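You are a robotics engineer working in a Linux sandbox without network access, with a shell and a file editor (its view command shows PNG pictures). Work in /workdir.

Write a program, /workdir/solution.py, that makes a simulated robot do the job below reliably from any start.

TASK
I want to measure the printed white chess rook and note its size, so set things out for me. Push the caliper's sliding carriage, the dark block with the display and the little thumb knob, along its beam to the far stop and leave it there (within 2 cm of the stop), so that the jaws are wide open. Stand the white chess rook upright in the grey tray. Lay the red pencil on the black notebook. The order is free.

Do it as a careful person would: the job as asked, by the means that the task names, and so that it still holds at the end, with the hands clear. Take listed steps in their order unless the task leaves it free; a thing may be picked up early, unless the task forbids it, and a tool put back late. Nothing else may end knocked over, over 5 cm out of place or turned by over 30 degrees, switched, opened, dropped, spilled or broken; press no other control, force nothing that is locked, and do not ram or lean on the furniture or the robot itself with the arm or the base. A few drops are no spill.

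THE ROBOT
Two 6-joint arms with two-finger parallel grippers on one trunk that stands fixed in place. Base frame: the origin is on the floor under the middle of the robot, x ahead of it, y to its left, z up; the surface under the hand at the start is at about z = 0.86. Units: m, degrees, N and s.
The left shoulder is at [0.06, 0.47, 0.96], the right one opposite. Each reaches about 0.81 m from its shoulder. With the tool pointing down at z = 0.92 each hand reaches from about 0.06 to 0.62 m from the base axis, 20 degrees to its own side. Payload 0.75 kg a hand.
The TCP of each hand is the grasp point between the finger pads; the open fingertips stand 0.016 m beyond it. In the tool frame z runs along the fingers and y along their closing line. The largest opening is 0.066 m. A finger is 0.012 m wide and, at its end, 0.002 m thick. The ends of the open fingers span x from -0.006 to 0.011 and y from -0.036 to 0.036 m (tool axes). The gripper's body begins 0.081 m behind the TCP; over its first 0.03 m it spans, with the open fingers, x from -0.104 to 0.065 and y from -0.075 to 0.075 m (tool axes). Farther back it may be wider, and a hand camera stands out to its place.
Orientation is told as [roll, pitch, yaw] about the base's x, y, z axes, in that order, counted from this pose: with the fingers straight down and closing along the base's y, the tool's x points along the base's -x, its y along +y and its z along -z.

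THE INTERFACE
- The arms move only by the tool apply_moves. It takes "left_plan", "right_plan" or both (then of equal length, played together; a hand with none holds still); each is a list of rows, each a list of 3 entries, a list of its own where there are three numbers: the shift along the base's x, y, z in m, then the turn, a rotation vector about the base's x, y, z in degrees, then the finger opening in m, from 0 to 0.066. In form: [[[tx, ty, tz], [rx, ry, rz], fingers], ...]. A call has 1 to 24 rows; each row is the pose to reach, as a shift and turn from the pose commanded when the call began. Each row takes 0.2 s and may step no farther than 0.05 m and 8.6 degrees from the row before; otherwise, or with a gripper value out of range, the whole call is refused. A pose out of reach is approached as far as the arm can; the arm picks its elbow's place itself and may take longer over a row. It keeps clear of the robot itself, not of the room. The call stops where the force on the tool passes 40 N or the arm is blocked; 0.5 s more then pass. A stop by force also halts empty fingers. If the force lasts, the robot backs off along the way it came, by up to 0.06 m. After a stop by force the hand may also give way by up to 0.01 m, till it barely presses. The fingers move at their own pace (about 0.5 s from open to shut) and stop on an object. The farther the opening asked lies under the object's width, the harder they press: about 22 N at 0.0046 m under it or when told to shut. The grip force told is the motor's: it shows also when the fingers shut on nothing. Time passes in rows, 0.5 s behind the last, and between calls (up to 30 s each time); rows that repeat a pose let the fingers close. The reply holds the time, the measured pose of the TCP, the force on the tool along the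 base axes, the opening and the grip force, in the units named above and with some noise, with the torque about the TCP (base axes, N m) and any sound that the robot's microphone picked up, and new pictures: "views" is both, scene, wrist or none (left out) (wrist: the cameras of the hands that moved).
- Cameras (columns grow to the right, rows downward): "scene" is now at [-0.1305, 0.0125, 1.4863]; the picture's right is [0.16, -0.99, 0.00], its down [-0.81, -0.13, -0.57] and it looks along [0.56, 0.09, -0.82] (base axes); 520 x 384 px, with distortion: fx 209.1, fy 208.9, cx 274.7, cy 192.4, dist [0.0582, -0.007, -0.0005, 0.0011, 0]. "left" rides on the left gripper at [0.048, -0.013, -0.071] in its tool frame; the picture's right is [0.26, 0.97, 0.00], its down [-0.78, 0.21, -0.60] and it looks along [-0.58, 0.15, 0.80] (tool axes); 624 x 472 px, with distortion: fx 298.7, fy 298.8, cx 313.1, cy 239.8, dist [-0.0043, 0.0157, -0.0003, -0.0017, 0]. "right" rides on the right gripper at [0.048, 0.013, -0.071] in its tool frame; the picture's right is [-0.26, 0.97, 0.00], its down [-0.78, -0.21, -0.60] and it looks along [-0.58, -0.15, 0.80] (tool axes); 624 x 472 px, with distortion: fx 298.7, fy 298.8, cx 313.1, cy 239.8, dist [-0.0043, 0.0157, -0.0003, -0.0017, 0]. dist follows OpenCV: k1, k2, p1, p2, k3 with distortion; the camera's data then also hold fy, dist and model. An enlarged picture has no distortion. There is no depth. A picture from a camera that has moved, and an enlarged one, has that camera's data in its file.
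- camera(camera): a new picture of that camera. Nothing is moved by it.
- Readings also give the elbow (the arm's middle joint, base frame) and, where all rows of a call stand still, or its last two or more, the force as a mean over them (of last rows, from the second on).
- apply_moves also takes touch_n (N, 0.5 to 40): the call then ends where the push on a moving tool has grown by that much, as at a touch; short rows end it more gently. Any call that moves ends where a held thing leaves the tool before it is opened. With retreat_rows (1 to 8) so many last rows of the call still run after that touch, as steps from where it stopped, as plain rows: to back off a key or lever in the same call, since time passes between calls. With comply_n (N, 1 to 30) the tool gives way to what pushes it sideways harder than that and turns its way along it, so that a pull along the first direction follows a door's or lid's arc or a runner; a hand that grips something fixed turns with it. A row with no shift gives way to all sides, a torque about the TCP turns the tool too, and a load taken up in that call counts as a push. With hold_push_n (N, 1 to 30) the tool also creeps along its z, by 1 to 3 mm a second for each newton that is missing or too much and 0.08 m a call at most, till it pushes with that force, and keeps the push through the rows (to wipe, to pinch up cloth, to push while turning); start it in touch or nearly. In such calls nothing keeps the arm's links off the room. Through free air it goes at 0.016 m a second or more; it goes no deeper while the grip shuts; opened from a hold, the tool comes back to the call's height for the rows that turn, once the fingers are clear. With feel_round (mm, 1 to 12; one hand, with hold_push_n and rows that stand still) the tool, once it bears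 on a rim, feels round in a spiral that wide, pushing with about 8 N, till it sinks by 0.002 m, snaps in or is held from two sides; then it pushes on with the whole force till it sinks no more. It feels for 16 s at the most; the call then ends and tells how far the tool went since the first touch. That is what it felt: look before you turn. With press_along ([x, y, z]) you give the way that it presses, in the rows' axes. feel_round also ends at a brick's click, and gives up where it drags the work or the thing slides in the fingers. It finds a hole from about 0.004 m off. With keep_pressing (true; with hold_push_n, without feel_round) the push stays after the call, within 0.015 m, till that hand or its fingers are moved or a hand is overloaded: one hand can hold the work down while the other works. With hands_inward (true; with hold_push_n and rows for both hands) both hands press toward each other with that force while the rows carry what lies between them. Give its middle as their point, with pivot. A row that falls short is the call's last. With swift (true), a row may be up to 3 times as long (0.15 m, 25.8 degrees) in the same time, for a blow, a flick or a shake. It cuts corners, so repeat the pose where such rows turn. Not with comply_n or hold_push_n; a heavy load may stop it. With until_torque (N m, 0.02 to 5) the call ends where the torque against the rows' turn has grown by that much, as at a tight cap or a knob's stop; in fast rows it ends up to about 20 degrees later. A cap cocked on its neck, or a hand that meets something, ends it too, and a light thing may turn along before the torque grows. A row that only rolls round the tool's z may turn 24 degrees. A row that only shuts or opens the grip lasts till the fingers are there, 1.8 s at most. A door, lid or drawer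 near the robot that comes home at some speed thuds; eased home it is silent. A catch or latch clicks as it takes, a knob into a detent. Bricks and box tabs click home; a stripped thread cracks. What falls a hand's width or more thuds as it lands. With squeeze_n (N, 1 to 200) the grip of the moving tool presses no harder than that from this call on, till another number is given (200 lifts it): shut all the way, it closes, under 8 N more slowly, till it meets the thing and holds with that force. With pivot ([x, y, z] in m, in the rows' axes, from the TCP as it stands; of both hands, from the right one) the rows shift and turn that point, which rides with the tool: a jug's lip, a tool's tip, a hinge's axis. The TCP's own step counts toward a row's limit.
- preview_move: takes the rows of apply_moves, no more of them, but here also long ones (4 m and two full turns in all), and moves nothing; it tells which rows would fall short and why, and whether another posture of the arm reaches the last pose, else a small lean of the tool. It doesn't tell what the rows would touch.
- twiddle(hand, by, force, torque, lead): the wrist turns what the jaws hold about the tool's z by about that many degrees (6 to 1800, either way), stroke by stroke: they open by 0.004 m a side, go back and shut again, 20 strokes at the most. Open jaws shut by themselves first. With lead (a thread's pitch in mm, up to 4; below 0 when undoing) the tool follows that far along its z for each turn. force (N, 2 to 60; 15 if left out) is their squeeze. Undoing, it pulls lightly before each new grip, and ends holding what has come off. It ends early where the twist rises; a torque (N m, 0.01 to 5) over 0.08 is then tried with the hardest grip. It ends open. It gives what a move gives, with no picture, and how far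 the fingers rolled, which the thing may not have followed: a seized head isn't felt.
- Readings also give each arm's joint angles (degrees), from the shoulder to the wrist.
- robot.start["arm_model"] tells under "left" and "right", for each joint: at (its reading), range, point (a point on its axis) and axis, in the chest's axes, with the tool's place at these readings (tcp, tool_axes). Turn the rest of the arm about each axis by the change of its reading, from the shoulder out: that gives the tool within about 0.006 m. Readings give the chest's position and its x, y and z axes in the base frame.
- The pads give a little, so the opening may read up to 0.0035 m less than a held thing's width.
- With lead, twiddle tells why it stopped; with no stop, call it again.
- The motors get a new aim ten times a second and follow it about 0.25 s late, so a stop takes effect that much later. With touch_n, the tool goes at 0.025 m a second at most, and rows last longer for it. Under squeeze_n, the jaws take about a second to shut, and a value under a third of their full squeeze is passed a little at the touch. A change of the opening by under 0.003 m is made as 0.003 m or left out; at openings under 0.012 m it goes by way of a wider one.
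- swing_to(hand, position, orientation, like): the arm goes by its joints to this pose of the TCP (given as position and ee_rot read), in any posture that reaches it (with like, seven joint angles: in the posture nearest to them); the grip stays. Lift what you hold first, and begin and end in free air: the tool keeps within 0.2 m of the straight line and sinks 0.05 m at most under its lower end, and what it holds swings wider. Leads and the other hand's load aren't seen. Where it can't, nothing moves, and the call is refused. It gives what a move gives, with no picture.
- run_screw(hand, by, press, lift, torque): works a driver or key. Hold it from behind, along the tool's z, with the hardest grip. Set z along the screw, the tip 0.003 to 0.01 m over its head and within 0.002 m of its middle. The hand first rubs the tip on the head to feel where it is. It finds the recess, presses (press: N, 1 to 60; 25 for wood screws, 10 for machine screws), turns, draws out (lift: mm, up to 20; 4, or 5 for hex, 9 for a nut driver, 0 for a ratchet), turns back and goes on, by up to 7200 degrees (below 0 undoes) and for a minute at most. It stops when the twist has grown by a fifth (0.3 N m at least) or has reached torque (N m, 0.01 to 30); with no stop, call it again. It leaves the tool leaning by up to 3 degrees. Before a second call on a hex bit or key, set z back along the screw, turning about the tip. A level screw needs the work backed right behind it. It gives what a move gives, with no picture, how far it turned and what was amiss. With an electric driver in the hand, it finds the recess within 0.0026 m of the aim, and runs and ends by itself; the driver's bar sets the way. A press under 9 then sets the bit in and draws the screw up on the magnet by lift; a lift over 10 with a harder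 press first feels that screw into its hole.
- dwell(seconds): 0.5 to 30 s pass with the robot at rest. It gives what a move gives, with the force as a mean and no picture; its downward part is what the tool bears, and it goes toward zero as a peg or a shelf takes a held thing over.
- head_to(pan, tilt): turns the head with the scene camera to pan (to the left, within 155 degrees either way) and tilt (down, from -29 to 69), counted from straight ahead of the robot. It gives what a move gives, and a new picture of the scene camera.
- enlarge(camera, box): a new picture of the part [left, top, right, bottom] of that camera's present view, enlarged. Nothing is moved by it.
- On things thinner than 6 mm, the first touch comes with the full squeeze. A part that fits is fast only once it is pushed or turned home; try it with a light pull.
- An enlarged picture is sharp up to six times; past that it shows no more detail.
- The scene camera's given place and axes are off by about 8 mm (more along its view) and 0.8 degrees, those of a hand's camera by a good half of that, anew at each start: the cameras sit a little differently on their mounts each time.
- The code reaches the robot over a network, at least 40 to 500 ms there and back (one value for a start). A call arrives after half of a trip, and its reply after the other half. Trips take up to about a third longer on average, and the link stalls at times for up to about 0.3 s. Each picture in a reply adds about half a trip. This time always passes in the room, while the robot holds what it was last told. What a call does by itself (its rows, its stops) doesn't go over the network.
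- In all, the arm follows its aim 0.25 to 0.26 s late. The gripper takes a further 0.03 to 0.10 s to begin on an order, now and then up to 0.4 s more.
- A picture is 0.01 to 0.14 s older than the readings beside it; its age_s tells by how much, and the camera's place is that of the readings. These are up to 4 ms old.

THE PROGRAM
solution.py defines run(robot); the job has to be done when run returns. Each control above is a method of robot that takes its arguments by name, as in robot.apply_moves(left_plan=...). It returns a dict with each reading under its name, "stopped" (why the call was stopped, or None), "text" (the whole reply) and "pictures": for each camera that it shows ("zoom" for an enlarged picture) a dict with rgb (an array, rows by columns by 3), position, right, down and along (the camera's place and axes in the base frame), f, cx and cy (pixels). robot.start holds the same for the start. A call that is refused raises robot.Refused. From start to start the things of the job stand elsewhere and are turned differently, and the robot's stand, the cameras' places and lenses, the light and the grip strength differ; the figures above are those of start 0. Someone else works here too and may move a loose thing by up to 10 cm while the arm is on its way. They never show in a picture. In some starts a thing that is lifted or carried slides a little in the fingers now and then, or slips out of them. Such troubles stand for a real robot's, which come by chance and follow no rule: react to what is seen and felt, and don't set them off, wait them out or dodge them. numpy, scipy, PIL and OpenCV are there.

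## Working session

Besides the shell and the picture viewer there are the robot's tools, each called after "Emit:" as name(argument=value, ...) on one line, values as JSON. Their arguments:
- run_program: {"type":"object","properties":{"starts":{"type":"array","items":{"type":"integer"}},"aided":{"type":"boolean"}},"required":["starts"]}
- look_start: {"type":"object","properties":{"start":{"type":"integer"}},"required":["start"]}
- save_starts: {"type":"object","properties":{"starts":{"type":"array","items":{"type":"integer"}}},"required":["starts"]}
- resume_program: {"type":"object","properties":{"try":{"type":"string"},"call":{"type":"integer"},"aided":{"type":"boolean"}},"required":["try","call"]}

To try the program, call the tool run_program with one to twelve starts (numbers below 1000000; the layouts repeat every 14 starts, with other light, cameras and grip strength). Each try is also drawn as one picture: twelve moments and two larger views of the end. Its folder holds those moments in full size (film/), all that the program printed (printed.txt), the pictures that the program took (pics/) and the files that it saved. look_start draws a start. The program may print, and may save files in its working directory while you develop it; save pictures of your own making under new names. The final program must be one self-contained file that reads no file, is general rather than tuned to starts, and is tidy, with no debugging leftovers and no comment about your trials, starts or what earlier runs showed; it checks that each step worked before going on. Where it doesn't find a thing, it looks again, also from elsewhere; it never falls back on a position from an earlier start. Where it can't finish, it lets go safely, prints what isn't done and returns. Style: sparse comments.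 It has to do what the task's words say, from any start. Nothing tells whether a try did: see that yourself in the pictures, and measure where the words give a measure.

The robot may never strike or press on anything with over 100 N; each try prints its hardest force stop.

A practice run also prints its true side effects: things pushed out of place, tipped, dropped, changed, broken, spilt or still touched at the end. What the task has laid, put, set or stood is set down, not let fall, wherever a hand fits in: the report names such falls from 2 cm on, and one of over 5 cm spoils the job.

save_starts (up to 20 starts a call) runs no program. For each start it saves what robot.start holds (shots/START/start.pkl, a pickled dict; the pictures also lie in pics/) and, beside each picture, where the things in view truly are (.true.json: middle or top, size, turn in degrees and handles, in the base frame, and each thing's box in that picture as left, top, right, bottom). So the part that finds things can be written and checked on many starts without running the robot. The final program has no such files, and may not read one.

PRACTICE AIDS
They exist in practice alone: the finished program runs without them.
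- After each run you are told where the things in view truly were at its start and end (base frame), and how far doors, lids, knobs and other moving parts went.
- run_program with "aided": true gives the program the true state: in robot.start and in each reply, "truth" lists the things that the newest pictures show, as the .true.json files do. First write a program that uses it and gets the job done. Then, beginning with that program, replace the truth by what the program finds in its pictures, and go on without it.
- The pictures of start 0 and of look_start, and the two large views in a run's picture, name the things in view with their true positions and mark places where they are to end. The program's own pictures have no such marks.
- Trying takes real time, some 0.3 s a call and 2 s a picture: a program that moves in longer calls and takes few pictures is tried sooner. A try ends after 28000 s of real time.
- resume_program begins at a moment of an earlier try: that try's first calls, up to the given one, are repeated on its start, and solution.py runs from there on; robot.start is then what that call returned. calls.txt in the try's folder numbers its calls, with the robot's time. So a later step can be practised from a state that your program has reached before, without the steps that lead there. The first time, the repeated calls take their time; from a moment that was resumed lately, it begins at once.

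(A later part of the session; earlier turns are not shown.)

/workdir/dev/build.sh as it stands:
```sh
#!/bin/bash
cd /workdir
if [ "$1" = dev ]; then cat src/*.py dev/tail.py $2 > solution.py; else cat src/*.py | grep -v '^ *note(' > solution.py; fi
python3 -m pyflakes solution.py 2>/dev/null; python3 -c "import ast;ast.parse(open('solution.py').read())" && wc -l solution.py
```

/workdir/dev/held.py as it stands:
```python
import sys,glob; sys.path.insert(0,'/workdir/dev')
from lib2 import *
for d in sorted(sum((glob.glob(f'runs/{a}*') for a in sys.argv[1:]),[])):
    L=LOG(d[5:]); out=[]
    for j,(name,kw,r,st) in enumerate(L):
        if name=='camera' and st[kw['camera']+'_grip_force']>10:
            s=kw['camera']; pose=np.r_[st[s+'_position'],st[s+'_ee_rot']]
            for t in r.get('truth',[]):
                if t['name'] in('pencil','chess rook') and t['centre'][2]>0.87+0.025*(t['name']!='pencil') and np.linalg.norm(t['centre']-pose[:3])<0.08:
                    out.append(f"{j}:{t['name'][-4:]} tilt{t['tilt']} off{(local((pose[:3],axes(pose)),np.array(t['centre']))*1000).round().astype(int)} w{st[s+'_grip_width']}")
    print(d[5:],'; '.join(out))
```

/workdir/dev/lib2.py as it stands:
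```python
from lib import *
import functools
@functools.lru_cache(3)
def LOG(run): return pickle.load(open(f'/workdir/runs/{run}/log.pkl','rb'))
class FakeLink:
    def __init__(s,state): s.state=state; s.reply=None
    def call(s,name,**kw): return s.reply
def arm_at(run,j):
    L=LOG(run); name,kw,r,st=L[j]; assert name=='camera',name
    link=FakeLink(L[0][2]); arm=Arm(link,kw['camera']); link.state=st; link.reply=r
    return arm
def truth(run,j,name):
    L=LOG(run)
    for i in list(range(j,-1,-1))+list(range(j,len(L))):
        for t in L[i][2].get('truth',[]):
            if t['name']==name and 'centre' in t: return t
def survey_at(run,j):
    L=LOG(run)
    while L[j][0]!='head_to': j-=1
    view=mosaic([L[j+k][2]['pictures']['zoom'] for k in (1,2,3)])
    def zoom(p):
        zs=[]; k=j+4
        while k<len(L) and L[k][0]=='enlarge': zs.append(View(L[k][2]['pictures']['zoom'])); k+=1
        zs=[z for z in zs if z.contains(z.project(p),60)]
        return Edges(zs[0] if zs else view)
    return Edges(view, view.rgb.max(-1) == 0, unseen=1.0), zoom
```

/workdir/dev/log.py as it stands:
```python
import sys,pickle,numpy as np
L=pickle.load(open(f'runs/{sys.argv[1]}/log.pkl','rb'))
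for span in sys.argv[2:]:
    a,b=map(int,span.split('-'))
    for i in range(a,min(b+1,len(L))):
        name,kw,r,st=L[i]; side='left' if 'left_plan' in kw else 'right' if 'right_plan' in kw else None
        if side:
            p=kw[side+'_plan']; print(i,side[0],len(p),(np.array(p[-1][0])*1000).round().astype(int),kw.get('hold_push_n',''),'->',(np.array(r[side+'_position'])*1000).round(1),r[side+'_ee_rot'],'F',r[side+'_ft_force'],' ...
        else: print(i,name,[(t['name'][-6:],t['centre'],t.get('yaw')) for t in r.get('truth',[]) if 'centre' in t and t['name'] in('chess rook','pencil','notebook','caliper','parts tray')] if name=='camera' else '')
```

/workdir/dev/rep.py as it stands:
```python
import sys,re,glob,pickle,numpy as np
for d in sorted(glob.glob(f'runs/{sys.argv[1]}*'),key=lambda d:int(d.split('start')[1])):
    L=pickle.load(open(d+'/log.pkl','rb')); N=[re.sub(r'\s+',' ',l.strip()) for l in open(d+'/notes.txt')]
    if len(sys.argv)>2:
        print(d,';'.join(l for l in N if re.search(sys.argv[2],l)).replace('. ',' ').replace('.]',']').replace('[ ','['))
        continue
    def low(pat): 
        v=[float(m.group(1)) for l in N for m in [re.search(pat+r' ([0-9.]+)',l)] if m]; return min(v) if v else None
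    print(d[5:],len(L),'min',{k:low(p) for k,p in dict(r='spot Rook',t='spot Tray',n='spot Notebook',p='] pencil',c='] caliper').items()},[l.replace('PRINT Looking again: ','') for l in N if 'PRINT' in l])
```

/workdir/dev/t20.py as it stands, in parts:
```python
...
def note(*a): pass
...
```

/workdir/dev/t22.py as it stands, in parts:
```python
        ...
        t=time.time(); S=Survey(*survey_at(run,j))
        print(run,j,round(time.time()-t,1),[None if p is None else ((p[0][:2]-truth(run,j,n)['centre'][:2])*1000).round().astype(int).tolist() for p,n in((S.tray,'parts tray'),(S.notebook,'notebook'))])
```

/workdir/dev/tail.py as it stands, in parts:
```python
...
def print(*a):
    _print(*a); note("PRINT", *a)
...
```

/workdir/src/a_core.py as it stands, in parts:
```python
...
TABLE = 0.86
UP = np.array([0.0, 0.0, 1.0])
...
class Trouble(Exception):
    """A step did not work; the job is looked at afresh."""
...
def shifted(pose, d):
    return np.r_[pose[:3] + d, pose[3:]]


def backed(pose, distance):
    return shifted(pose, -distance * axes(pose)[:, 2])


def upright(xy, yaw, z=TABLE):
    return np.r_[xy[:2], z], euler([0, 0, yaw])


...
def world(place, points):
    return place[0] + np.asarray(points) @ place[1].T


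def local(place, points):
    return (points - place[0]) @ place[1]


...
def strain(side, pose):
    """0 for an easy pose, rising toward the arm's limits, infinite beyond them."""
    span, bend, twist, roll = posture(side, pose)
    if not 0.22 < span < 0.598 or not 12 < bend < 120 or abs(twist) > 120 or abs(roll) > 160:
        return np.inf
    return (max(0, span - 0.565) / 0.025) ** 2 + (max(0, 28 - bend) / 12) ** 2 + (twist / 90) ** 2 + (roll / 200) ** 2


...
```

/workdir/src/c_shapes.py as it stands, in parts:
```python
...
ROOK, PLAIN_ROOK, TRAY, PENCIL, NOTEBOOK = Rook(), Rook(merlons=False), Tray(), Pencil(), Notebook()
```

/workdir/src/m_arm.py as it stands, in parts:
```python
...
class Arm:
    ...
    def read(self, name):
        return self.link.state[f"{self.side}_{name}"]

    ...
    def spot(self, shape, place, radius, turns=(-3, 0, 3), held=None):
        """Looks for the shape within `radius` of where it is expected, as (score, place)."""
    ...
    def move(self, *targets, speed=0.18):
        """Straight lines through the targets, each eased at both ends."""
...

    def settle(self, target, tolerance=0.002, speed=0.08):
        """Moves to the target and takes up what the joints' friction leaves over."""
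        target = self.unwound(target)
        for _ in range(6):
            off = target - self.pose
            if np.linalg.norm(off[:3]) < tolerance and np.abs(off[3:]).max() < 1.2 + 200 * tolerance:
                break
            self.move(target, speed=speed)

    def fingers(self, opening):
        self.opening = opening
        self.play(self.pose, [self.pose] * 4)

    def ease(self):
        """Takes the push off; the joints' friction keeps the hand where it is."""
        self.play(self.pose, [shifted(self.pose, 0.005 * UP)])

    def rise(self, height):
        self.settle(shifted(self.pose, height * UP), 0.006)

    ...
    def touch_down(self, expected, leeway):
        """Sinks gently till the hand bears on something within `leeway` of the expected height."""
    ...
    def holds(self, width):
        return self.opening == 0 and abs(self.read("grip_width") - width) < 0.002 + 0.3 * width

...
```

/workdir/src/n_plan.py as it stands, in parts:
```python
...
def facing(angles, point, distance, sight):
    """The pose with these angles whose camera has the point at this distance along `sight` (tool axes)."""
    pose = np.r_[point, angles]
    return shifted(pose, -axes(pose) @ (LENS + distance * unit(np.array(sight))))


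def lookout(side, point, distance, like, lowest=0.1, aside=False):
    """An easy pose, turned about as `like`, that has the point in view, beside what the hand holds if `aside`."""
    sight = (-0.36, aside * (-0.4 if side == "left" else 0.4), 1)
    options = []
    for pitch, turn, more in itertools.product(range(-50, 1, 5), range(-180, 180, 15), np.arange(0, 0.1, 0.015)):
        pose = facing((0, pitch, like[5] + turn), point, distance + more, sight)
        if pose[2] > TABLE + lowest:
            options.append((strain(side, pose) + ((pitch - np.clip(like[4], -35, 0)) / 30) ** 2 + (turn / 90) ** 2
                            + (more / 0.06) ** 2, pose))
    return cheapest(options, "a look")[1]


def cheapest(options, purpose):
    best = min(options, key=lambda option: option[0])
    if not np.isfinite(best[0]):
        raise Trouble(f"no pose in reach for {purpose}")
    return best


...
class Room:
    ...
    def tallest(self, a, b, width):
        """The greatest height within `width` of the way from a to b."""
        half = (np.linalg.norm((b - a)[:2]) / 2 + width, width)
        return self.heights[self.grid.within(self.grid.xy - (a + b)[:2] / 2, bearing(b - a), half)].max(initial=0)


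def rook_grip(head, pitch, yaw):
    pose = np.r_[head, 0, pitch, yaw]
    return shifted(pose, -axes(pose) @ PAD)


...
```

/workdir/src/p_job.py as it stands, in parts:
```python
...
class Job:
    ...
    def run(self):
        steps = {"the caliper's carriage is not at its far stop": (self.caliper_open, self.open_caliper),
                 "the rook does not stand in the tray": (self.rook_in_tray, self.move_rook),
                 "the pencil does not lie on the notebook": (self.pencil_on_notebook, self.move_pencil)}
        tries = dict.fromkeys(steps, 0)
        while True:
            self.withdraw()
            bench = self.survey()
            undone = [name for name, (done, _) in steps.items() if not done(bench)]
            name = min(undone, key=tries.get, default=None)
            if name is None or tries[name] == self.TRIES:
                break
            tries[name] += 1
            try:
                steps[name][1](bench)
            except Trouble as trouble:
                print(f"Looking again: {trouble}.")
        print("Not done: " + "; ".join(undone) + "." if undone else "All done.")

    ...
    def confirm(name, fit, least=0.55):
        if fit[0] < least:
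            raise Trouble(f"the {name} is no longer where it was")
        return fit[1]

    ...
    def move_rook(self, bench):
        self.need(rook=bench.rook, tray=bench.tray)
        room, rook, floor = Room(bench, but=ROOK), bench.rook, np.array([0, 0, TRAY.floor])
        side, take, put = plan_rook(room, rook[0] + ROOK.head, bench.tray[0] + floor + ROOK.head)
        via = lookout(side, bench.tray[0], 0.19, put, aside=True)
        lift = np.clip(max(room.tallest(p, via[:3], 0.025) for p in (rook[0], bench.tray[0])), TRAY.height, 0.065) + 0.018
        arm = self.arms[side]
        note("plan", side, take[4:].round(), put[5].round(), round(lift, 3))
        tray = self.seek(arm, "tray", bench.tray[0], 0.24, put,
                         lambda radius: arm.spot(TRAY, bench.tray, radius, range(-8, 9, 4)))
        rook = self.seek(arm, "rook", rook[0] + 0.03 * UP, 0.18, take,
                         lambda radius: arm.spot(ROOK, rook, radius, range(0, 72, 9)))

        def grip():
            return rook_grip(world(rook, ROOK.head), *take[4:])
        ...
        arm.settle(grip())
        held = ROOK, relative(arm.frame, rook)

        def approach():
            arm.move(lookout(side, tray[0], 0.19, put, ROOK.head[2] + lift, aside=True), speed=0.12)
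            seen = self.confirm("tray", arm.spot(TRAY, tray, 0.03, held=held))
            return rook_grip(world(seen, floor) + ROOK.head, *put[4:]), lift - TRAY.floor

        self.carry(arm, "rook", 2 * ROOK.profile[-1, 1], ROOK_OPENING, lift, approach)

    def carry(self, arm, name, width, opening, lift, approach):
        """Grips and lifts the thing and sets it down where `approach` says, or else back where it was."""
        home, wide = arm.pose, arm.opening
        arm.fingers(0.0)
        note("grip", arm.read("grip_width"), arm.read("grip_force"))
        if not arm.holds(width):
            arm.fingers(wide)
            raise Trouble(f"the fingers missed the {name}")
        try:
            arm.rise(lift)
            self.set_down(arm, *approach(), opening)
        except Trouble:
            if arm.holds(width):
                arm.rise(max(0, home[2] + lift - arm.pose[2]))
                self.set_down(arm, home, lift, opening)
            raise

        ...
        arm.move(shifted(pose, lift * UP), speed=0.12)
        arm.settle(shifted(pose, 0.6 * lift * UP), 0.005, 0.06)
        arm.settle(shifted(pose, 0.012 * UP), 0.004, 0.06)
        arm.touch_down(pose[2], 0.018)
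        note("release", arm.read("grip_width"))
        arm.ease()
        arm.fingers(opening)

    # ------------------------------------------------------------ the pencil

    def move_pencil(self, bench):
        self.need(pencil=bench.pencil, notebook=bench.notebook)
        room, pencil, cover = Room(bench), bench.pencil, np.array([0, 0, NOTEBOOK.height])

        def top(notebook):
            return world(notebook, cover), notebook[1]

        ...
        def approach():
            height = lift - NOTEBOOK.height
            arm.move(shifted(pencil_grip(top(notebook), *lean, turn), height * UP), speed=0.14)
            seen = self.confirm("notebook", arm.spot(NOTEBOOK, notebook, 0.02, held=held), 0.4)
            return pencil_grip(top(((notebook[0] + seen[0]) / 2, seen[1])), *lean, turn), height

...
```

```bash
cd /workdir && python3 dev/held.py 010; python3 dev/rep.py 010; python3 dev/rep.py 010_start2 'plan|spot|grip|touch|release' | cut -c1-900; python3 dev/log.py 010_start2 56-82 | sed "s/('pencil.*//" | cut -c1-170
```

```text
010_start13 67:rook tilt29 off[16  1 16] w0.0234; 101:ncil tilt1 off[ 0  1 13] w0.0061
010_start2 73:rook tilt25 off[15 -6 17] w0.0234; 119:ncil tilt15 off[ 1  1 13] w0.0056
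010_start3 74:rook tilt10 off[ 8  0 19] w0.0226; 110:ncil tilt3 off[10  2 12] w0.0059
010_start4 66:rook tilt7 off[17  0 17] w0.0233; 101:ncil tilt25 off[-1 -1 12] w0.0054
010_start5 72:rook tilt10 off[13  3 18] w0.0228; 107:ncil tilt23 off[10 -1 14] w0.0055
010_start8 72:rook tilt26 off[15  1 16] w0.0237; 111:ncil tilt2 off[-7 -4 14] w0.0061
010_start2 181 min {'r': 0.64, 't': 0.64, 'n': 0.59, 'p': 0.81, 'c': 0.76} ['[141] the rook is not in sight.', '[149] the rook is not in sight.', '[157] the rook is not in sight.', '[165] the rook is not in sight.', '[173] the rook is not in sight.', '[181] PRINT Not done: the rook does not stand in the tray.']
010_start3 126 min {'r': 0.72, 't': 0.63, 'n': 0.67, 'p': 0.76, 'c': 0.73} ['[126] PRINT All done.']
010_start4 119 min {'r': 0.72, 't': 0.77, 'n': 0.63, 'p': 0.84, 'c': 0.76} ['[119] PRINT All done.']
010_start5 124 min {'r': 0.81, 't': 0.82, 'n': 0.6, 'p': 0.74, 'c': 0.74} ['[124] PRINT All done.']
010_start8 130 min {'r': 0.67, 't': 0.81, 'n': 0.65, 'p': 0.72, 'c': 0.76} ['[130] PRINT All done.']
010_start13 118 min {'r': 0.78, 't': 0.8, 'n': 0.5, 'p': 0.83, 'c': 0.73} ['[118] PRINT All done.']
runs/010_start2 [19] touch 3 -0.5 6.0;[20] touch 3 -1.8 5.7;[21] touch 3 -1.8 8.3;[33] touch 3 0.0 6.1;[34] touch 3 -0.2 7.8;[55] plan left [-50 -40] -24.0 0.083;[57] spot Tray 0.8 [-4 8 -4];[59] spot Rook 0.74 [-7 7 0];[63] spot Rook 0.64 [11 9 -3];[65] spot Rook 0.65 [-1 1 5];[70] grip 0.0234 24.6;[74] spot Tray 0.64 [1 -26 9];[85] touch 3 15.3 7.9;[85] release 0.0234;[97] plan left (0, -5) 180 -25 0.055;[99] spot Notebook 0.83 [-17 -25 -1];[113] touch 3 4.3 2.1;[114] touch 3 4.3 9.8;[115] grip 0.0056 25.0;[120] spot Notebook 0.59 [-5 -7 5];[125] touch 3 7.1 7.6;[126] touch 3 4.2 8.7;[127] touch 3 2.0 8.4;[128] touch 3 -0.0 9.0;[129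] touch 3 -0.1 10.5;[129] release 0.0056
56 camera [('s rook', [0.519, -0.071, 0.884], -147.0), 
57 l 8 [ -55 -156    1]  -> [472.  -29.1 960.8] [0.2, -34.9, -39.5] F [-16.5, 22.1, -5.5] g 0.0661 0.0 
58 camera [('s rook', [0.519, -0.071, 0.884], -147.0), 
59 l 4 [5 1 6]  -> [479.8 -30.2 943.5] [0.6, -48.0, -40.5] F [14.6, -20.9, -1.7] g 0.0661 0.1 
60 l 4 [ 15 -13 -11]  -> [489.8 -41.6 953.7] [-0.6, -51.5, -39.4] F [-14.0, 16.9, 1.8] g 0.0661 0.0 
61 l 4 [  5  -1 -21]  -> [494.1 -43.1 934.4] [-0.2, -50.5, -39.3] F [-13.3, 16.6, 1.8] g 0.0661 0.0 
62 camera [('s rook', [0.519, -0.071, 0.884], -147.0), 
63 l 7 [ 37 -13 -31]  -> [530.7 -57.3 902.3] [-0.1, -49.9, -39.7] F [-17.8, 21.8, 0.9] g 0.0522 0.1 
64 camera [('s rook', [0.519, -0.071, 0.884], -147.0), 
65 l 2 [-2  3  6]  -> [530.8 -55.5 899.1] [0.0, -49.5, -39.8] F [9.8, -12.9, 0.0] g 0.0522 0.0 
66 l 2 [-2  1  9]  -> [529.7 -51.3 891.5] [0.6, -48.6, -39.6] F [19.6, -24.4, -3.6] g 0.0522 0.0 
67 l 3 [-1 -3 17]  -> [529.1 -53.6 906.1] [0.0, -49.7, -39.8] F [6.9, -11.6, -6.8] g 0.0522 0.0 
68 l 2 [ 0 -1  2]  -> [530.1 -52.9 907.1] [0.5, -49.9, -40.1] F [11.1, -13.7, -4.8] g 0.0522 0.0 
69 l 4 [0 0 0]  -> [530.2 -53.1 908.1] [0.4, -49.9, -39.9] F [4.1, -4.4, 0.3] g 0.0234 24.6 
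70 l 8 [ 0  0 83]  -> [533.5 -57.4 988.3] [0.3, -49.7, -39.6] F [-3.5, 3.6, -8.8] g 0.0234 25.5 
71 l 2 [-3  4  3]  -> [530.1 -55.2 994. ] [0.1, -50.5, -40.0] F [22.6, -27.8, 2.7] g 0.0234 25.0 
72 l 16 [ 47 266  -6]  -> [574.3 211.  997.2] [-0.4, -24.9, -23.7] F [6.7, -3.9, -5.5] g 0.0234 25.2 
73 camera [('s rook', [0.566, 0.208, 0.976], -124.0), 
74 l 10 [  59 -154   -2]  -> [ 633.8   61.9 1013.4] [0.9, -51.7, -25.1] F [-14.1, 13.1, -1.8] g 0.0234 25.1 
75 l 7 [  0  -5 -50]  -> [633.6  56.7 969.2] [-0.9, -51.1, -23.7] F [4.5, -4.3, 7.2] g 0.0234 24.8 
76 l 2 [ 0  1 -6]  -> [631.6  57.7 958.4] [0.4, -49.5, -24.9] F [-17.6, 14.7, -0.5] g 0.0234 25.2 
77 l 2 [2 0 5]  -> [632.7  56.6 961.4] [0.1, -49.7, -24.6] F [-19.5, 16.5, -2.7] g 0.0234 24.8 
78 l 5 [  1   1 -34]  -> [635.1  56.9 933.1] [-0.1, -50.6, -23.8] F [6.7, -4.3, 4.3] g 0.0234 25.2 
79 l 2 [-2  0 -5]  -> [635.6  56.2 932.9] [-0.5, -50.9, -24.2] F [15.3, -11.8, 10.1] g 0.0234 25.1 
80 l 2 [-2  1 -5]  -> [634.7  56.8 932.4] [-0.2, -50.5, -24.3] F [1.8, 0.9, 5.8] g 0.0234 25.2 
81 l 2 [-1  0 -5]  -> [634.2  57.3 932.3] [-0.1, -50.5, -24.3] F [4.9, -2.1, 7.4] g 0.0234 24.8 
82 l 2 [-1  0 -4]  -> [634.2  57.3 932.2] [0.1, -50.6, -24.4] F [20.5, -15.7, 14.6] g 0.0234 24.8 
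```

```bash
cd /workdir && python3 - <<'E'
s=open('/workdir/src/n_plan.py').read()
old=s[s.index("def lookout("):s.index("def cheapest(")]
new='''def lookout(side, point, distance, like):
    """An easy pose well over the bench, turned about as `like`, that has the point in view."""
    options = []
    for pitch, turn, more in itertools.product(range(-50, 1, 5), range(-180, 180, 15), np.arange(0, 0.1, 0.015)):
        pose = facing((0, pitch, like[5] + turn), point, distance + more, (-0.36, 0, 1))
        if pose[2] > TABLE + 0.1:
            options.append((strain(side, pose) + ((pitch - np.clip(like[4], -35, 0)) / 30) ** 2 + (turn / 90) ** 2
                            + (more / 0.06) ** 2, pose))
    return cheapest(options, "a look")[1]


'''
s=s.replace(old,new)
open('/workdir/src/n_plan.py','w').write(s)

s=open('/workdir/src/p_job.py').read()
s=s.replace('''        via = lookout(side, bench.tray[0], 0.19, put, aside=True)
        lift = np.clip(max(room.tallest(p, via[:3], 0.025) for p in (rook[0], bench.tray[0])), TRAY.height, 0.065) + 0.018
''','''        lift = np.clip(room.tallest(rook[0], backed(put, 0.065)[:3], 0.025), TRAY.height, 0.065) + 0.018
''')
old=s[s.index("        def approach():\n            arm.move(lookout"):s.index("        self.carry(arm, \"rook\"")]
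new='''        def approach():
            before = backed(rook_grip(world(tray, floor) + ROOK.head, *put[4:]), 0.065)
            before[2] = max(before[2], put[2] + 0.044)
            arm.move(np.r_[before[:2], max(before[2], arm.pose[2]), before[3:]], speed=0.12)
            arm.settle(before, 0.005, 0.06)
            seen = self.confirm("tray", arm.spot(TRAY, tray, 0.035, held=held), 0.45)
            return rook_grip(world(seen, floor) + ROOK.head, *put[4:]), 0.042

'''
s=s.replace(old,new)
old=s[s.index("        try:\n            arm.rise(lift)"):s.index("    # ------------------------------------------------------------ the pencil")]
new='''        for way in (approach, approach, lambda: (home, lift)):
            try:
                arm.rise(max(0, home[2] + lift - arm.pose[2]))
                return self.set_down(arm, *way(), opening)
            except Trouble as trouble:
                if not arm.holds(width):
                    raise Trouble(f"the {name} has left the fingers") from None
                print(f"With the {name} in hand, {trouble}.")

    @staticmethod
    def set_down(arm, pose, height, opening):
        arm.move(shifted(pose, height * UP), speed=0.1)
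        arm.settle(shifted(pose, 0.75 * height * UP), 0.004, 0.06)
        arm.settle(shifted(pose, 0.01 * UP), 0.004, 0.06, tries=3)
        if arm.pose[2] > pose[2] + 0.018:
            raise Trouble("something is in the way under it")
        arm.touch_down(pose[2], 0.018)
        note("release", arm.read("grip_width"))
        arm.ease()
        arm.fingers(opening)

'''
s=s.replace(old,new)
open('/workdir/src/p_job.py','w').write(s)
s=open('/workdir/src/m_arm.py').read()
s=s.replace("def settle(self, target, tolerance=0.002, speed=0.08):","def settle(self, target, tolerance=0.002, speed=0.08, tries=6):").replace("        for _ in range(6):\n            off =","        for _ in range(tries):\n            off =")
open('/workdir/src/m_arm.py','w').write(s)
s=open('/workdir/dev/held.py').read()
s=s.replace("tilt{t['tilt']}","tilt{t['tilt']} dz{round(1000*(t['foot_top_z'][1]-t['foot_top_z'][0]))}")
open('/workdir/dev/held.py','w').write(s)
E
cat > dev/end.py <<'E'
import sys,glob,re; sys.path.insert(0,'/workdir/dev')
from lib2 import *
# final placement errors from the last truth of aided runs
for d in sorted(sum((glob.glob(f'runs/{a}*') for a in sys.argv[1:]),[]),key=lambda d:int(d.split('start')[1])):
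    run=d[5:]; L=LOG(run); j=len(L)-1; T={n:truth(run,j,n) for n in('chess rook','parts tray','pencil','notebook')}
    def rel(a,b): return (local(upright(T[b]['centre'],T[b]['yaw']),np.array(T[a]['centre']))[:2]*1000).round().astype(int)
    N=[re.sub(r'\s+',' ',l.strip()) for l in open(d+'/notes.txt')]
    def low(pat): 
        v=[float(m.group(1)) for l in N for m in [re.search(pat+r' ([0-9.]+)',l)] if m]; return min(v) if v else None
    print(run[4:],len(L),'rook',rel('chess rook','parts tray'),T['chess rook']['tilt'],'pen',rel('pencil','notebook'),[low(p) for p in('spot Rook','spot Tray','spot Notebook','] pencil','] caliper')],[l.replace('PRINT ','').replace('Looking again: ','') for l in N if 'PRINT' in l and 'All done' not in l])
E
dev/build.sh dev; python3 dev/held.py 010 | cut -c1-150
```

```text
1227 solution.py
010_start13 67:rook tilt29 dz60 off[16  1 16] w0.0234; 101:ncil tilt1 dz11 off[ 0  1 13] w0.0061
010_start2 73:rook tilt25 dz61 off[15 -6 17] w0.0234; 119:ncil tilt15 dz33 off[ 1  1 13] w0.0056
010_start3 74:rook tilt10 dz53 off[ 8  0 19] w0.0226; 110:ncil tilt3 dz13 off[10  2 12] w0.0059
010_start4 66:rook tilt7 dz54 off[17  0 17] w0.0233; 101:ncil tilt25 dz20 off[-1 -1 12] w0.0054
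010_start5 72:rook tilt10 dz54 off[13  3 18] w0.0228; 107:ncil tilt23 dz12 off[10 -1 14] w0.0055
010_start8 72:rook tilt26 dz63 off[15  1 16] w0.0237; 111:ncil tilt2 dz11 off[-7 -4 14] w0.0061
```

Emit:
run_program(starts=[2,28,29,31,32,33,34,35,37,38,39,40], aided=true)

```text
start 2: the program ran to its end; ended at 240 s after 138 calls; force stops 0; side effects: none; picture: runs/011_start2/film.png
truly, at the start (base frame, m): caliper slider middle [0.373, -0.259, 0.868], slid to 0.0 (shut 0.0, open 0.12); chess rook middle [0.519, -0.071, 0.884], turned -147.0 degrees; parts tray top [0.636, 0.074, 0.864], turned 158.0 degrees; pencil middle [0.429, 0.05, 0.864], turned 76.0 degrees; notebook middle [0.408, 0.282, 0.866], turned 114.0 degrees; caliper middle [0.39, -0.195, 0.862], turned 90.0 degrees; corner bracket middle [0.565, -0.18, 0.88], turned 106.0 degrees; chess pawn middle [0.615, -0.135, 0.882], turned -55.0 degrees; tinned lamp board middle [0.615, -0.25, 0.866], turned -86.0 degrees; bearing drawer middle [0.444, -0.105, 0.715], slid to 0.0 (shut 0.0, open 0.336); pasted sensor board middle [0.615, -0.35, 0.866], turned -96.0 degrees; parts tray middle [0.636, 0.074, 0.874], turned 158.0 degrees
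truly, at the end (base frame, m): caliper slider middle [0.373, -0.134, 0.868], slid to 0.12 (shut 0.0, open 0.12); chess rook middle [0.631, 0.071, 0.888], turned -131.0 degrees; parts tray top [0.636, 0.074, 0.864], turned 158.0 degrees; pencil middle [0.395, 0.277, 0.877], turned 178.0 degrees; notebook middle [0.408, 0.281, 0.866], turned 114.0 degrees; mug middle [0.4, -0.682, 0.907], turned 90.0 degrees
truly, parts that move: caliper slider slides from 0 (shut) to 120 (open) mm: 0 at the start, 0 to 120 on the way, 120 at the end; bearing drawer slides from 0 (shut) to 336 (open) mm: 0 at the start, 0 to 0 on the way, 0 at the end; reflow plate power switch turns from 0 (shut) to 44 (open) degrees: -0 at the start, -0 to -0 on the way, -0 at the end; pulley drawer slides from 0 (shut) to 336 (open) mm: 0 at the start, 0 to 0 on the way, 0 at the end; nozzle drawer slides from 0 (shut) to 336 (open) mm: 0 at the start, 0 to 0 on the way, 0 at the end; soldering station heat dial turns from 0 (shut) to 120 (open) degrees: 0 at the start, 0 to 0 on the way, 0 at the end; soldering station power switch turns from 0 (shut) to 44 (open) degrees: -0 at the start, -0 to -0 on the way, -0 at the end; hand tool drawer slides from 0 (shut) to 336 (open) mm: 0 at the start, 0 to 0 on the way, 0 at the end
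All done.

start 28: the simulator could not run this start; take another

start 29: the program ran to its end; ended at 279 s after 118 calls; force stops 0; side effects: none; picture: runs/011_start29/film.png
truly, at the start (base frame, m): caliper slider middle [0.323, -0.209, 0.868], slid to 0.0 (shut 0.0, open 0.12); chess rook middle [0.545, -0.023, 0.884], turned 47.0 degrees; parts tray top [0.49, 0.173, 0.864], turned 1.0 degrees; pencil middle [0.34, 0.063, 0.864], turned -68.0 degrees; notebook middle [0.341, 0.45, 0.866], turned -140.0 degrees; caliper middle [0.34, -0.145, 0.862], turned 90.0 degrees; parts tray middle [0.49, 0.173, 0.874], turned 1.0 degrees; kit cup middle [0.545, 0.42, 0.888], turned 90.0 degrees; soldering iron middle [0.591, 0.25, 0.899], turned -90.0 degrees; soldering iron rest middle [0.625, 0.25, 0.883], turned -90.0 degrees; corner bracket middle [0.515, -0.13, 0.88], turned 106.0 degrees; nut cup middle [0.545, 0.53, 0.89], turned 90.0 degrees; chess pawn middle [0.565, -0.085, 0.882], turned -55.0 degrees; hand tool drawer middle [0.394, 0.435, 0.715], slid to 0.0 (shut 0.0, open 0.336); solder reel middle [0.695, 0.38, 0.874], turned 90.0 degrees; tinned lamp board middle [0.565, -0.2, 0.866], turned -86.0 degrees
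truly, at the end (base frame, m): caliper slider middle [0.326, -0.085, 0.868], slid to 0.12 (shut 0.0, open 0.12); chess rook middle [0.491, 0.172, 0.888], turned 35.0 degrees; parts tray top [0.491, 0.172, 0.864], turned 0.0 degrees; pencil middle [0.333, 0.455, 0.877], turned -24.0 degrees; notebook middle [0.341, 0.45, 0.866], turned -140.0 degrees; mug middle [0.35, -0.632, 0.907], turned 90.0 degrees; screw cup middle [0.545, 0.63, 0.89], turned 90.0 degrees; nut cup middle [0.545, 0.53, 0.89], turned 90.0 degrees
truly, parts that move: caliper slider slides from 0 (shut) to 120 (open) mm: 0 at the start, 0 to 120 on the way, 120 at the end; hand tool drawer slides from 0 (shut) to 336 (open) mm: 0 at the start, 0 to 0 on the way, 0 at the end; bearing drawer slides from 0 (shut) to 336 (open) mm: 0 at the start, 0 to 0 on the way, 0 at the end; reflow plate power switch turns from 0 (shut) to 44 (open) degrees: -0 at the start, -0 to -0 on the way, -0 at the end; pulley drawer slides from 0 (shut) to 336 (open) mm: 0 at the start, 0 to 0 on the way, 0 at the end; soldering station heat dial turns from 0 (shut) to 120 (open) degrees: 0 at the start, 0 to 0 on the way, 0 at the end; soldering station power switch turns from 0 (shut) to 44 (open) degrees: -0 at the start, -0 to -0 on the way, -0 at the end
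All done.

start 31: the program ran to its end; ended at 282 s after 137 calls; force stops 0; side effects: none; picture: runs/011_start31/film.png
truly, at the start (base frame, m): caliper slider middle [0.323, -0.209, 0.868], slid to 0.0 (shut 0.0, open 0.12); chess rook middle [0.441, 0.013, 0.884], turned -116.0 degrees; parts tray top [0.502, 0.135, 0.864], turned 109.0 degrees; pencil middle [0.248, 0.061, 0.864], turned -105.0 degrees; notebook middle [0.358, 0.422, 0.866], turned -4.0 degrees; caliper middle [0.34, -0.145, 0.862], turned 90.0 degrees; parts tray middle [0.502, 0.135, 0.874], turned 109.0 degrees; soldering iron middle [0.591, 0.25, 0.899], turned -90.0 degrees; kit cup middle [0.545, 0.42, 0.888], turned 90.0 degrees; soldering iron rest middle [0.625, 0.25, 0.883], turned -90.0 degrees; corner bracket middle [0.515, -0.13, 0.88], turned 106.0 degrees; chess pawn middle [0.565, -0.085, 0.882], turned -55.0 degrees; bearing drawer middle [0.394, -0.055, 0.715], slid to 0.0 (shut 0.0, open 0.336); tinned lamp board middle [0.565, -0.2, 0.866], turned -86.0 degrees; nut cup middle [0.545, 0.53, 0.89], turned 90.0 degrees; solder reel middle [0.695, 0.38, 0.874], turned 90.0 degrees
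truly, at the end (base frame, m): caliper slider middle [0.325, -0.084, 0.868], slid to 0.12 (shut 0.0, open 0.12); chess rook middle [0.498, 0.131, 0.888], turned -127.0 degrees; parts tray top [0.502, 0.135, 0.864], turned 109.0 degrees; pencil middle [0.357, 0.43, 0.877], turned -70.0 degrees; notebook middle [0.358, 0.422, 0.866], turned -4.0 degrees; mug middle [0.35, -0.632, 0.907], turned 90.0 degrees
truly, parts that move: caliper slider slides from 0 (shut) to 120 (open) mm: 0 at the start, 0 to 120 on the way, 120 at the end; bearing drawer slides from 0 (shut) to 336 (open) mm: 0 at the start, 0 to 0 on the way, 0 at the end; reflow plate power switch turns from 0 (shut) to 44 (open) degrees: -0 at the start, -0 to -0 on the way, -0 at the end; pulley drawer slides from 0 (shut) to 336 (open) mm: 0 at the start, 0 to 0 on the way, 0 at the end; soldering station heat dial turns from 0 (shut) to 120 (open) degrees: 0 at the start, 0 to 0 on the way, 0 at the end; soldering station power switch turns from 0 (shut) to 44 (open) degrees: -0 at the start, -0 to -0 on the way, -0 at the end; hand tool drawer slides from 0 (shut) to 336 (open) mm: 0 at the start, 0 to 0 on the way, 0 at the end
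Looking again: the rook is no longer where it was.
All done.

start 32: the simulator could not run this start; take another

start 33: the program ran to its end; ended at 279 s after 125 calls; force stops 0; side effects: none; picture: runs/011_start33/film.png
truly, at the start (base frame, m): caliper slider middle [0.323, -0.209, 0.868], slid to 0.0 (shut 0.0, open 0.12); chess rook middle [0.407, -0.031, 0.884], turned -48.0 degrees; parts tray top [0.582, 0.075, 0.864], turned -99.0 degrees; pencil middle [0.423, 0.145, 0.864], turned -63.0 degrees; notebook middle [0.379, 0.492, 0.866], turned 176.0 degrees; caliper middle [0.34, -0.145, 0.862], turned 90.0 degrees; kit cup middle [0.545, 0.42, 0.888], turned 90.0 degrees; soldering iron middle [0.591, 0.25, 0.899], turned -90.0 degrees; soldering iron rest middle [0.625, 0.25, 0.883], turned -90.0 degrees; corner bracket middle [0.515, -0.13, 0.88], turned 106.0 degrees; nut cup middle [0.545, 0.53, 0.89], turned 90.0 degrees; chess pawn middle [0.565, -0.085, 0.882], turned -55.0 degrees; parts tray middle [0.582, 0.075, 0.874], turned -99.0 degrees; solder reel middle [0.695, 0.38, 0.874], turned 90.0 degrees; bearing drawer middle [0.394, -0.055, 0.715], slid to 0.0 (shut 0.0, open 0.336); tinned lamp board middle [0.565, -0.2, 0.866], turned -86.0 degrees
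truly, at the end (base frame, m): caliper slider middle [0.327, -0.084, 0.868], slid to 0.12 (shut 0.0, open 0.12); chess rook middle [0.587, 0.079, 0.888], turned -48.0 degrees; parts tray top [0.584, 0.074, 0.864], turned -99.0 degrees; pencil middle [0.367, 0.484, 0.877], turned 61.0 degrees; notebook middle [0.379, 0.492, 0.866], turned 176.0 degrees; mug middle [0.35, -0.632, 0.907], turned 90.0 degrees; screw cup middle [0.545, 0.63, 0.89], turned 90.0 degrees; nut cup middle [0.545, 0.53, 0.89], turned 90.0 degrees
truly, parts that move: caliper slider slides from 0 (shut) to 120 (open) mm: 0 at the start, 0 to 120 on the way, 120 at the end; bearing drawer slides from 0 (shut) to 336 (open) mm: 0 at the start, 0 to 0 on the way, 0 at the end; reflow plate power switch turns from 0 (shut) to 44 (open) degrees: -0 at the start, -0 to -0 on the way, -0 at the end; pulley drawer slides from 0 (shut) to 336 (open) mm: 0 at the start, 0 to 0 on the way, 0 at the end; soldering station heat dial turns from 0 (shut) to 120 (open) degrees: 0 at the start, 0 to 0 on the way, 0 at the end; soldering station power switch turns from 0 (shut) to 44 (open) degrees: -0 at the start, -0 to -0 on the way, -0 at the end; hand tool drawer slides from 0 (shut) to 336 (open) mm: 0 at the start, 0 to 0 on the way, 0 at the end; fume extractor fan turns from 0 (shut) to 360 (open) degrees: 0 at the start, 0 to 0 on the way, 0 at the end
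All done.

start 34: the program ran to its end; ended at 261 s after 133 calls; force stops 0; side effects: none; picture: runs/011_start34/film.png
truly, at the start (base frame, m): caliper slider middle [0.323, -0.159, 0.868], slid to 0.0 (shut 0.0, open 0.12); chess rook middle [0.434, -0.019, 0.884], turned -172.0 degrees; parts tray top [0.46, 0.059, 0.864], turned 0.0 degrees; pencil middle [0.39, 0.168, 0.864], turned -16.0 degrees; notebook middle [0.332, 0.362, 0.866], turned -66.0 degrees; caliper middle [0.34, -0.095, 0.862], turned 90.0 degrees; parts tray middle [0.46, 0.059, 0.874], turned 0.0 degrees; corner bracket middle [0.515, -0.08, 0.88], turned 106.0 degrees; chess pawn middle [0.565, -0.035, 0.882], turned -55.0 degrees; tinned lamp board middle [0.565, -0.15, 0.866], turned -86.0 degrees; bearing drawer middle [0.394, -0.005, 0.715], slid to 0.0 (shut 0.0, open 0.336); soldering iron middle [0.591, 0.3, 0.899], turned -90.0 degrees; pasted sensor board middle [0.565, -0.25, 0.866], turned -96.0 degrees; soldering iron rest middle [0.625, 0.3, 0.883], turned -90.0 degrees; kit cup middle [0.545, 0.47, 0.888], turned 90.0 degrees; orange case lid middle [0.565, -0.35, 0.871], turned -96.0 degrees
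truly, at the end (base frame, m): caliper slider middle [0.326, -0.034, 0.868], slid to 0.12 (shut 0.0, open 0.12); chess rook middle [0.454, 0.054, 0.888], turned -159.0 degrees; parts tray top [0.46, 0.059, 0.864], turned 0.0 degrees; pencil middle [0.328, 0.36, 0.877], turned -2.0 degrees; notebook middle [0.332, 0.36, 0.866], turned -66.0 degrees; mug middle [0.35, -0.582, 0.907], turned 90.0 degrees
truly, parts that move: caliper slider slides from 0 (shut) to 120 (open) mm: 0 at the start, 0 to 120 on the way, 120 at the end; bearing drawer slides from 0 (shut) to 336 (open) mm: 0 at the start, 0 to 0 on the way, 0 at the end; reflow plate power switch turns from 0 (shut) to 44 (open) degrees: -0 at the start, -0 to -0 on the way, -0 at the end; soldering station heat dial turns from 0 (shut) to 120 (open) degrees: 0 at the start, 0 to 0 on the way, 0 at the end; pulley drawer slides from 0 (shut) to 336 (open) mm: 0 at the start, 0 to 0 on the way, 0 at the end; soldering station power switch turns from 0 (shut) to 44 (open) degrees: -0 at the start, -0 to -0 on the way, -0 at the end; hand tool drawer slides from 0 (shut) to 336 (open) mm: 0 at the start, 0 to 0 on the way, 0 at the end
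Looking again: the rook is no longer where it was.
All done.

start 35: the program ran to its end; ended at 259 s after 138 calls; force stops 0; side effects: none; picture: runs/011_start35/film.png
truly, at the start (base frame, m): caliper slider middle [0.323, -0.209, 0.868], slid to 0.0 (shut 0.0, open 0.12); chess rook middle [0.448, 0.082, 0.884], turned -80.0 degrees; parts tray top [0.59, 0.1, 0.864], turned -179.0 degrees; pencil middle [0.436, 0.175, 0.864], turned -172.0 degrees; notebook middle [0.363, 0.409, 0.866], turned 90.0 degrees; caliper middle [0.34, -0.145, 0.862], turned 90.0 degrees; corner bracket middle [0.515, -0.13, 0.88], turned 106.0 degrees; chess pawn middle [0.565, -0.085, 0.882], turned -55.0 degrees; bearing drawer middle [0.394, -0.055, 0.715], slid to 0.0 (shut 0.0, open 0.336); tinned lamp board middle [0.565, -0.2, 0.866], turned -86.0 degrees; parts tray middle [0.59, 0.1, 0.874], turned -179.0 degrees; soldering iron middle [0.591, 0.25, 0.899], turned -90.0 degrees; kit cup middle [0.545, 0.42, 0.888], turned 90.0 degrees; pasted sensor board middle [0.565, -0.3, 0.866], turned -96.0 degrees; soldering iron rest middle [0.625, 0.25, 0.883], turned -90.0 degrees
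truly, at the end (base frame, m): caliper slider middle [0.326, -0.085, 0.868], slid to 0.12 (shut 0.0, open 0.12); chess rook middle [0.589, 0.1, 0.888], turned -79.0 degrees; parts tray top [0.59, 0.1, 0.864], turned -179.0 degrees; pencil middle [0.357, 0.406, 0.877], turned 155.0 degrees; notebook middle [0.363, 0.409, 0.866], turned 90.0 degrees; mug middle [0.35, -0.632, 0.907], turned 90.0 degrees; screw cup middle [0.545, 0.63, 0.89], turned 90.0 degrees; nut cup middle [0.545, 0.53, 0.89], turned 90.0 degrees
truly, parts that move: caliper slider slides from 0 (shut) to 120 (open) mm: 0 at the start, 0 to 120 on the way, 120 at the end; bearing drawer slides from 0 (shut) to 336 (open) mm: 0 at the start, 0 to 0 on the way, 0 at the end; reflow plate power switch turns from 0 (shut) to 44 (open) degrees: -0 at the start, -0 to -0 on the way, -0 at the end; pulley drawer slides from 0 (shut) to 336 (open) mm: 0 at the start, 0 to 0 on the way, 0 at the end; soldering station heat dial turns from 0 (shut) to 120 (open) degrees: 0 at the start, 0 to 0 on the way, 0 at the end; soldering station power switch turns from 0 (shut) to 44 (open) degrees: -0 at the start, -0 to -0 on the way, -0 at the end; hand tool drawer slides from 0 (shut) to 336 (open) mm: 0 at the start, 0 to 0 on the way, 0 at the end
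Looking again: the pencil has moved.
All done.

start 37: the program ran to its end; ended at 241 s after 119 calls; force stops 0; side effects: none; picture: runs/011_start37/film.png
truly, at the start (base frame, m): caliper slider middle [0.323, -0.209, 0.868], slid to 0.0 (shut 0.0, open 0.12); chess rook middle [0.48, -0.058, 0.884], turned 166.0 degrees; parts tray top [0.565, 0.121, 0.864], turned 86.0 degrees; pencil middle [0.301, 0.112, 0.864], turned 74.0 degrees; notebook middle [0.319, 0.328, 0.866], turned 105.0 degrees; caliper middle [0.34, -0.145, 0.862], turned 90.0 degrees; corner bracket middle [0.515, -0.13, 0.88], turned 106.0 degrees; chess pawn middle [0.565, -0.085, 0.882], turned -55.0 degrees; tinned lamp board middle [0.565, -0.2, 0.866], turned -86.0 degrees; pasted sensor board middle [0.565, -0.3, 0.866], turned -96.0 degrees; parts tray middle [0.565, 0.121, 0.874], turned 86.0 degrees; bearing drawer middle [0.394, -0.055, 0.715], slid to 0.0 (shut 0.0, open 0.336); soldering iron middle [0.591, 0.25, 0.899], turned -90.0 degrees; kit cup middle [0.545, 0.42, 0.888], turned 90.0 degrees; soldering iron rest middle [0.625, 0.25, 0.883], turned -90.0 degrees; orange case lid middle [0.565, -0.4, 0.871], turned -96.0 degrees
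truly, at the end (base frame, m): caliper slider middle [0.326, -0.084, 0.868], slid to 0.12 (shut 0.0, open 0.12); chess rook middle [0.561, 0.116, 0.888], turned 180.0 degrees; parts tray top [0.565, 0.121, 0.864], turned 85.0 degrees; pencil middle [0.296, 0.325, 0.877], turned 168.0 degrees; notebook middle [0.319, 0.328, 0.866], turned 105.0 degrees; mug middle [0.35, -0.632, 0.907], turned 90.0 degrees; screw cup middle [0.545, 0.63, 0.89], turned 90.0 degrees
truly, parts that move: caliper slider slides from 0 (shut) to 120 (open) mm: 0 at the start, 0 to 120 on the way, 120 at the end; bearing drawer slides from 0 (shut) to 336 (open) mm: 0 at the start, 0 to 0 on the way, 0 at the end; reflow plate power switch turns from 0 (shut) to 44 (open) degrees: -0 at the start, -0 to -0 on the way, -0 at the end; soldering station heat dial turns from 0 (shut) to 120 (open) degrees: 0 at the start, 0 to 0 on the way, 0 at the end; pulley drawer slides from 0 (shut) to 336 (open) mm: 0 at the start, 0 to 0 on the way, 0 at the end; soldering station power switch turns from 0 (shut) to 44 (open) degrees: -0 at the start, -0 to -0 on the way, -0 at the end; hand tool drawer slides from 0 (shut) to 336 (open) mm: 0 at the start, 0 to 0 on the way, 0 at the end
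All done.

start 38: the program ran to its end; ended at 329 s after 139 calls; force stops 0; side effects: none; picture: runs/011_start38/film.png
truly, at the start (base frame, m): caliper slider middle [0.323, -0.209, 0.868], slid to 0.0 (shut 0.0, open 0.12); chess rook middle [0.434, -0.096, 0.884], turned -104.0 degrees; parts tray top [0.502, 0.113, 0.864], turned -66.0 degrees; pencil middle [0.276, 0.206, 0.864], turned -160.0 degrees; notebook middle [0.353, 0.401, 0.866], turned -50.0 degrees; caliper middle [0.34, -0.145, 0.862], turned 90.0 degrees; parts tray middle [0.502, 0.113, 0.874], turned -66.0 degrees; corner bracket middle [0.515, -0.13, 0.88], turned 106.0 degrees; soldering iron middle [0.591, 0.25, 0.899], turned -90.0 degrees; chess pawn middle [0.565, -0.085, 0.882], turned -55.0 degrees; soldering iron rest middle [0.625, 0.25, 0.883], turned -90.0 degrees; kit cup middle [0.545, 0.42, 0.888], turned 90.0 degrees; tinned lamp board middle [0.565, -0.2, 0.866], turned -86.0 degrees; bearing drawer middle [0.394, -0.055, 0.715], slid to 0.0 (shut 0.0, open 0.336); pasted sensor board middle [0.565, -0.3, 0.866], turned -96.0 degrees; soldering station power switch middle [0.717, 0.057, 0.913], turned to -0.0 degrees (shut 0.0, open 44.0)
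truly, at the end (base frame, m): caliper slider middle [0.323, -0.088, 0.868], slid to 0.12 (shut 0.0, open 0.12); chess rook middle [0.504, 0.112, 0.888], turned -150.0 degrees; parts tray top [0.502, 0.112, 0.864], turned -66.0 degrees; pencil middle [0.355, 0.401, 0.877], turned 15.0 degrees; notebook middle [0.353, 0.401, 0.866], turned -50.0 degrees; mug middle [0.35, -0.632, 0.907], turned 90.0 degrees; screw cup middle [0.545, 0.63, 0.89], turned 90.0 degrees
truly, parts that move: caliper slider slides from 0 (shut) to 120 (open) mm: 0 at the start, 0 to 120 on the way, 120 at the end; bearing drawer slides from 0 (shut) to 336 (open) mm: 0 at the start, 0 to 0 on the way, 0 at the end; soldering station power switch turns from 0 (shut) to 44 (open) degrees: -0 at the start, -0 to -0 on the way, -0 at the end; reflow plate power switch turns from 0 (shut) to 44 (open) degrees: -0 at the start, -0 to -0 on the way, -0 at the end; pulley drawer slides from 0 (shut) to 336 (open) mm: 0 at the start, 0 to 0 on the way, 0 at the end; soldering station heat dial turns from 0 (shut) to 120 (open) degrees: 0 at the start, 0 to 0 on the way, 0 at the end; hand tool drawer slides from 0 (shut) to 336 (open) mm: 0 at the start, 0 to 0 on the way, 0 at the end
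Looking again: the rook is no longer where it was.
All done.

start 39: the program ran to its end; ended at 262 s after 122 calls; force stops 0; side effects: none; picture: runs/011_start39/film.png
truly, at the start (base frame, m): caliper slider middle [0.323, -0.159, 0.868], slid to 0.0 (shut 0.0, open 0.12); chess rook middle [0.418, 0.08, 0.884], turned 30.0 degrees; parts tray top [0.596, 0.196, 0.864], turned -168.0 degrees; pencil middle [0.3, 0.125, 0.864], turned 21.0 degrees; notebook middle [0.302, 0.375, 0.866], turned 50.0 degrees; caliper middle [0.34, -0.095, 0.862], turned 90.0 degrees; corner bracket middle [0.515, -0.08, 0.88], turned 106.0 degrees; chess pawn middle [0.565, -0.035, 0.882], turned -55.0 degrees; parts tray middle [0.596, 0.196, 0.874], turned -168.0 degrees; soldering iron middle [0.591, 0.3, 0.899], turned -90.0 degrees; bearing drawer middle [0.394, -0.005, 0.715], slid to 0.0 (shut 0.0, open 0.336); tinned lamp board middle [0.565, -0.15, 0.866], turned -86.0 degrees; soldering iron rest middle [0.625, 0.3, 0.883], turned -90.0 degrees; kit cup middle [0.545, 0.47, 0.888], turned 90.0 degrees; pasted sensor board middle [0.565, -0.25, 0.866], turned -96.0 degrees; soldering station power switch middle [0.717, 0.107, 0.913], turned to -0.0 degrees (shut 0.0, open 44.0)
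truly, at the end (base frame, m): caliper slider middle [0.325, -0.035, 0.868], slid to 0.12 (shut 0.0, open 0.12); chess rook middle [0.6, 0.199, 0.888], turned 50.0 degrees; parts tray top [0.596, 0.196, 0.864], turned -168.0 degrees; pencil middle [0.301, 0.374, 0.877], turned 165.0 degrees; notebook middle [0.302, 0.375, 0.866], turned 50.0 degrees; mug middle [0.35, -0.582, 0.907], turned 90.0 degrees; nut cup middle [0.545, 0.58, 0.89], turned 90.0 degrees; screw cup middle [0.545, 0.68, 0.89], turned 90.0 degrees
truly, parts that move: caliper slider slides from 0 (shut) to 120 (open) mm: 0 at the start, 0 to 120 on the way, 120 at the end; bearing drawer slides from 0 (shut) to 336 (open) mm: 0 at the start, 0 to 0 on the way, 0 at the end; soldering station power switch turns from 0 (shut) to 44 (open) degrees: -0 at the start, -0 to -0 on the way, -0 at the end; reflow plate power switch turns from 0 (shut) to 44 (open) degrees: -0 at the start, -0 to -0 on the way, -0 at the end; pulley drawer slides from 0 (shut) to 336 (open) mm: 0 at the start, 0 to 0 on the way, 0 at the end; soldering station heat dial turns from 0 (shut) to 120 (open) degrees: 0 at the start, 0 to 0 on the way, 0 at the end; hand tool drawer slides from 0 (shut) to 336 (open) mm: 0 at the start, 0 to 0 on the way, 0 at the end
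All done.

start 40: the program ran to its end; ended at 281 s after 116 calls; force stops 0; side effects: none; picture: runs/011_start40/film.png
truly, at the start (base frame, m): caliper slider middle [0.323, -0.209, 0.868], slid to 0.0 (shut 0.0, open 0.12); chess rook middle [0.403, -0.036, 0.884], turned 162.0 degrees; parts tray top [0.561, 0.02, 0.864], turned -1.0 degrees; pencil middle [0.301, 0.158, 0.864], turned 20.0 degrees; notebook middle [0.274, 0.361, 0.866], turned 166.0 degrees; caliper middle [0.34, -0.145, 0.862], turned 90.0 degrees; corner bracket middle [0.515, -0.13, 0.88], turned 106.0 degrees; chess pawn middle [0.565, -0.085, 0.882], turned -55.0 degrees; parts tray middle [0.561, 0.02, 0.874], turned -1.0 degrees; bearing drawer middle [0.394, -0.055, 0.715], slid to 0.0 (shut 0.0, open 0.336); tinned lamp board middle [0.565, -0.2, 0.866], turned -86.0 degrees; soldering iron middle [0.591, 0.25, 0.899], turned -90.0 degrees; pasted sensor board middle [0.565, -0.3, 0.866], turned -96.0 degrees; soldering iron rest middle [0.625, 0.25, 0.883], turned -90.0 degrees
truly, at the end (base frame, m): caliper slider middle [0.324, -0.086, 0.868], slid to 0.12 (shut 0.0, open 0.12); chess rook middle [0.565, 0.023, 0.888], turned 165.0 degrees; parts tray top [0.561, 0.02, 0.864], turned -1.0 degrees; pencil middle [0.273, 0.358, 0.877], turned 102.0 degrees; notebook middle [0.274, 0.361, 0.866], turned 166.0 degrees; mug middle [0.35, -0.632, 0.907], turned 90.0 degrees; screw cup middle [0.545, 0.63, 0.89], turned 90.0 degrees; nut cup middle [0.545, 0.53, 0.89], turned 90.0 degrees
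truly, parts that move: caliper slider slides from 0 (shut) to 120 (open) mm: 0 at the start, 0 to 120 on the way, 120 at the end; bearing drawer slides from 0 (shut) to 336 (open) mm: 0 at the start, 0 to 0 on the way, 0 at the end; reflow plate power switch turns from 0 (shut) to 44 (open) degrees: -0 at the start, -0 to -0 on the way, -0 at the end; pulley drawer slides from 0 (shut) to 336 (open) mm: 0 at the start, 0 to 0 on the way, 0 at the end; soldering station heat dial turns from 0 (shut) to 120 (open) degrees: 0 at the start, 0 to 0 on the way, 0 at the end; soldering station power switch turns from 0 (shut) to 44 (open) degrees: -0 at the start, -0 to -0 on the way, -0 at the end; hand tool drawer slides from 0 (shut) to 336 (open) mm: 0 at the start, 0 to 0 on the way, 0 at the end
All done.
```

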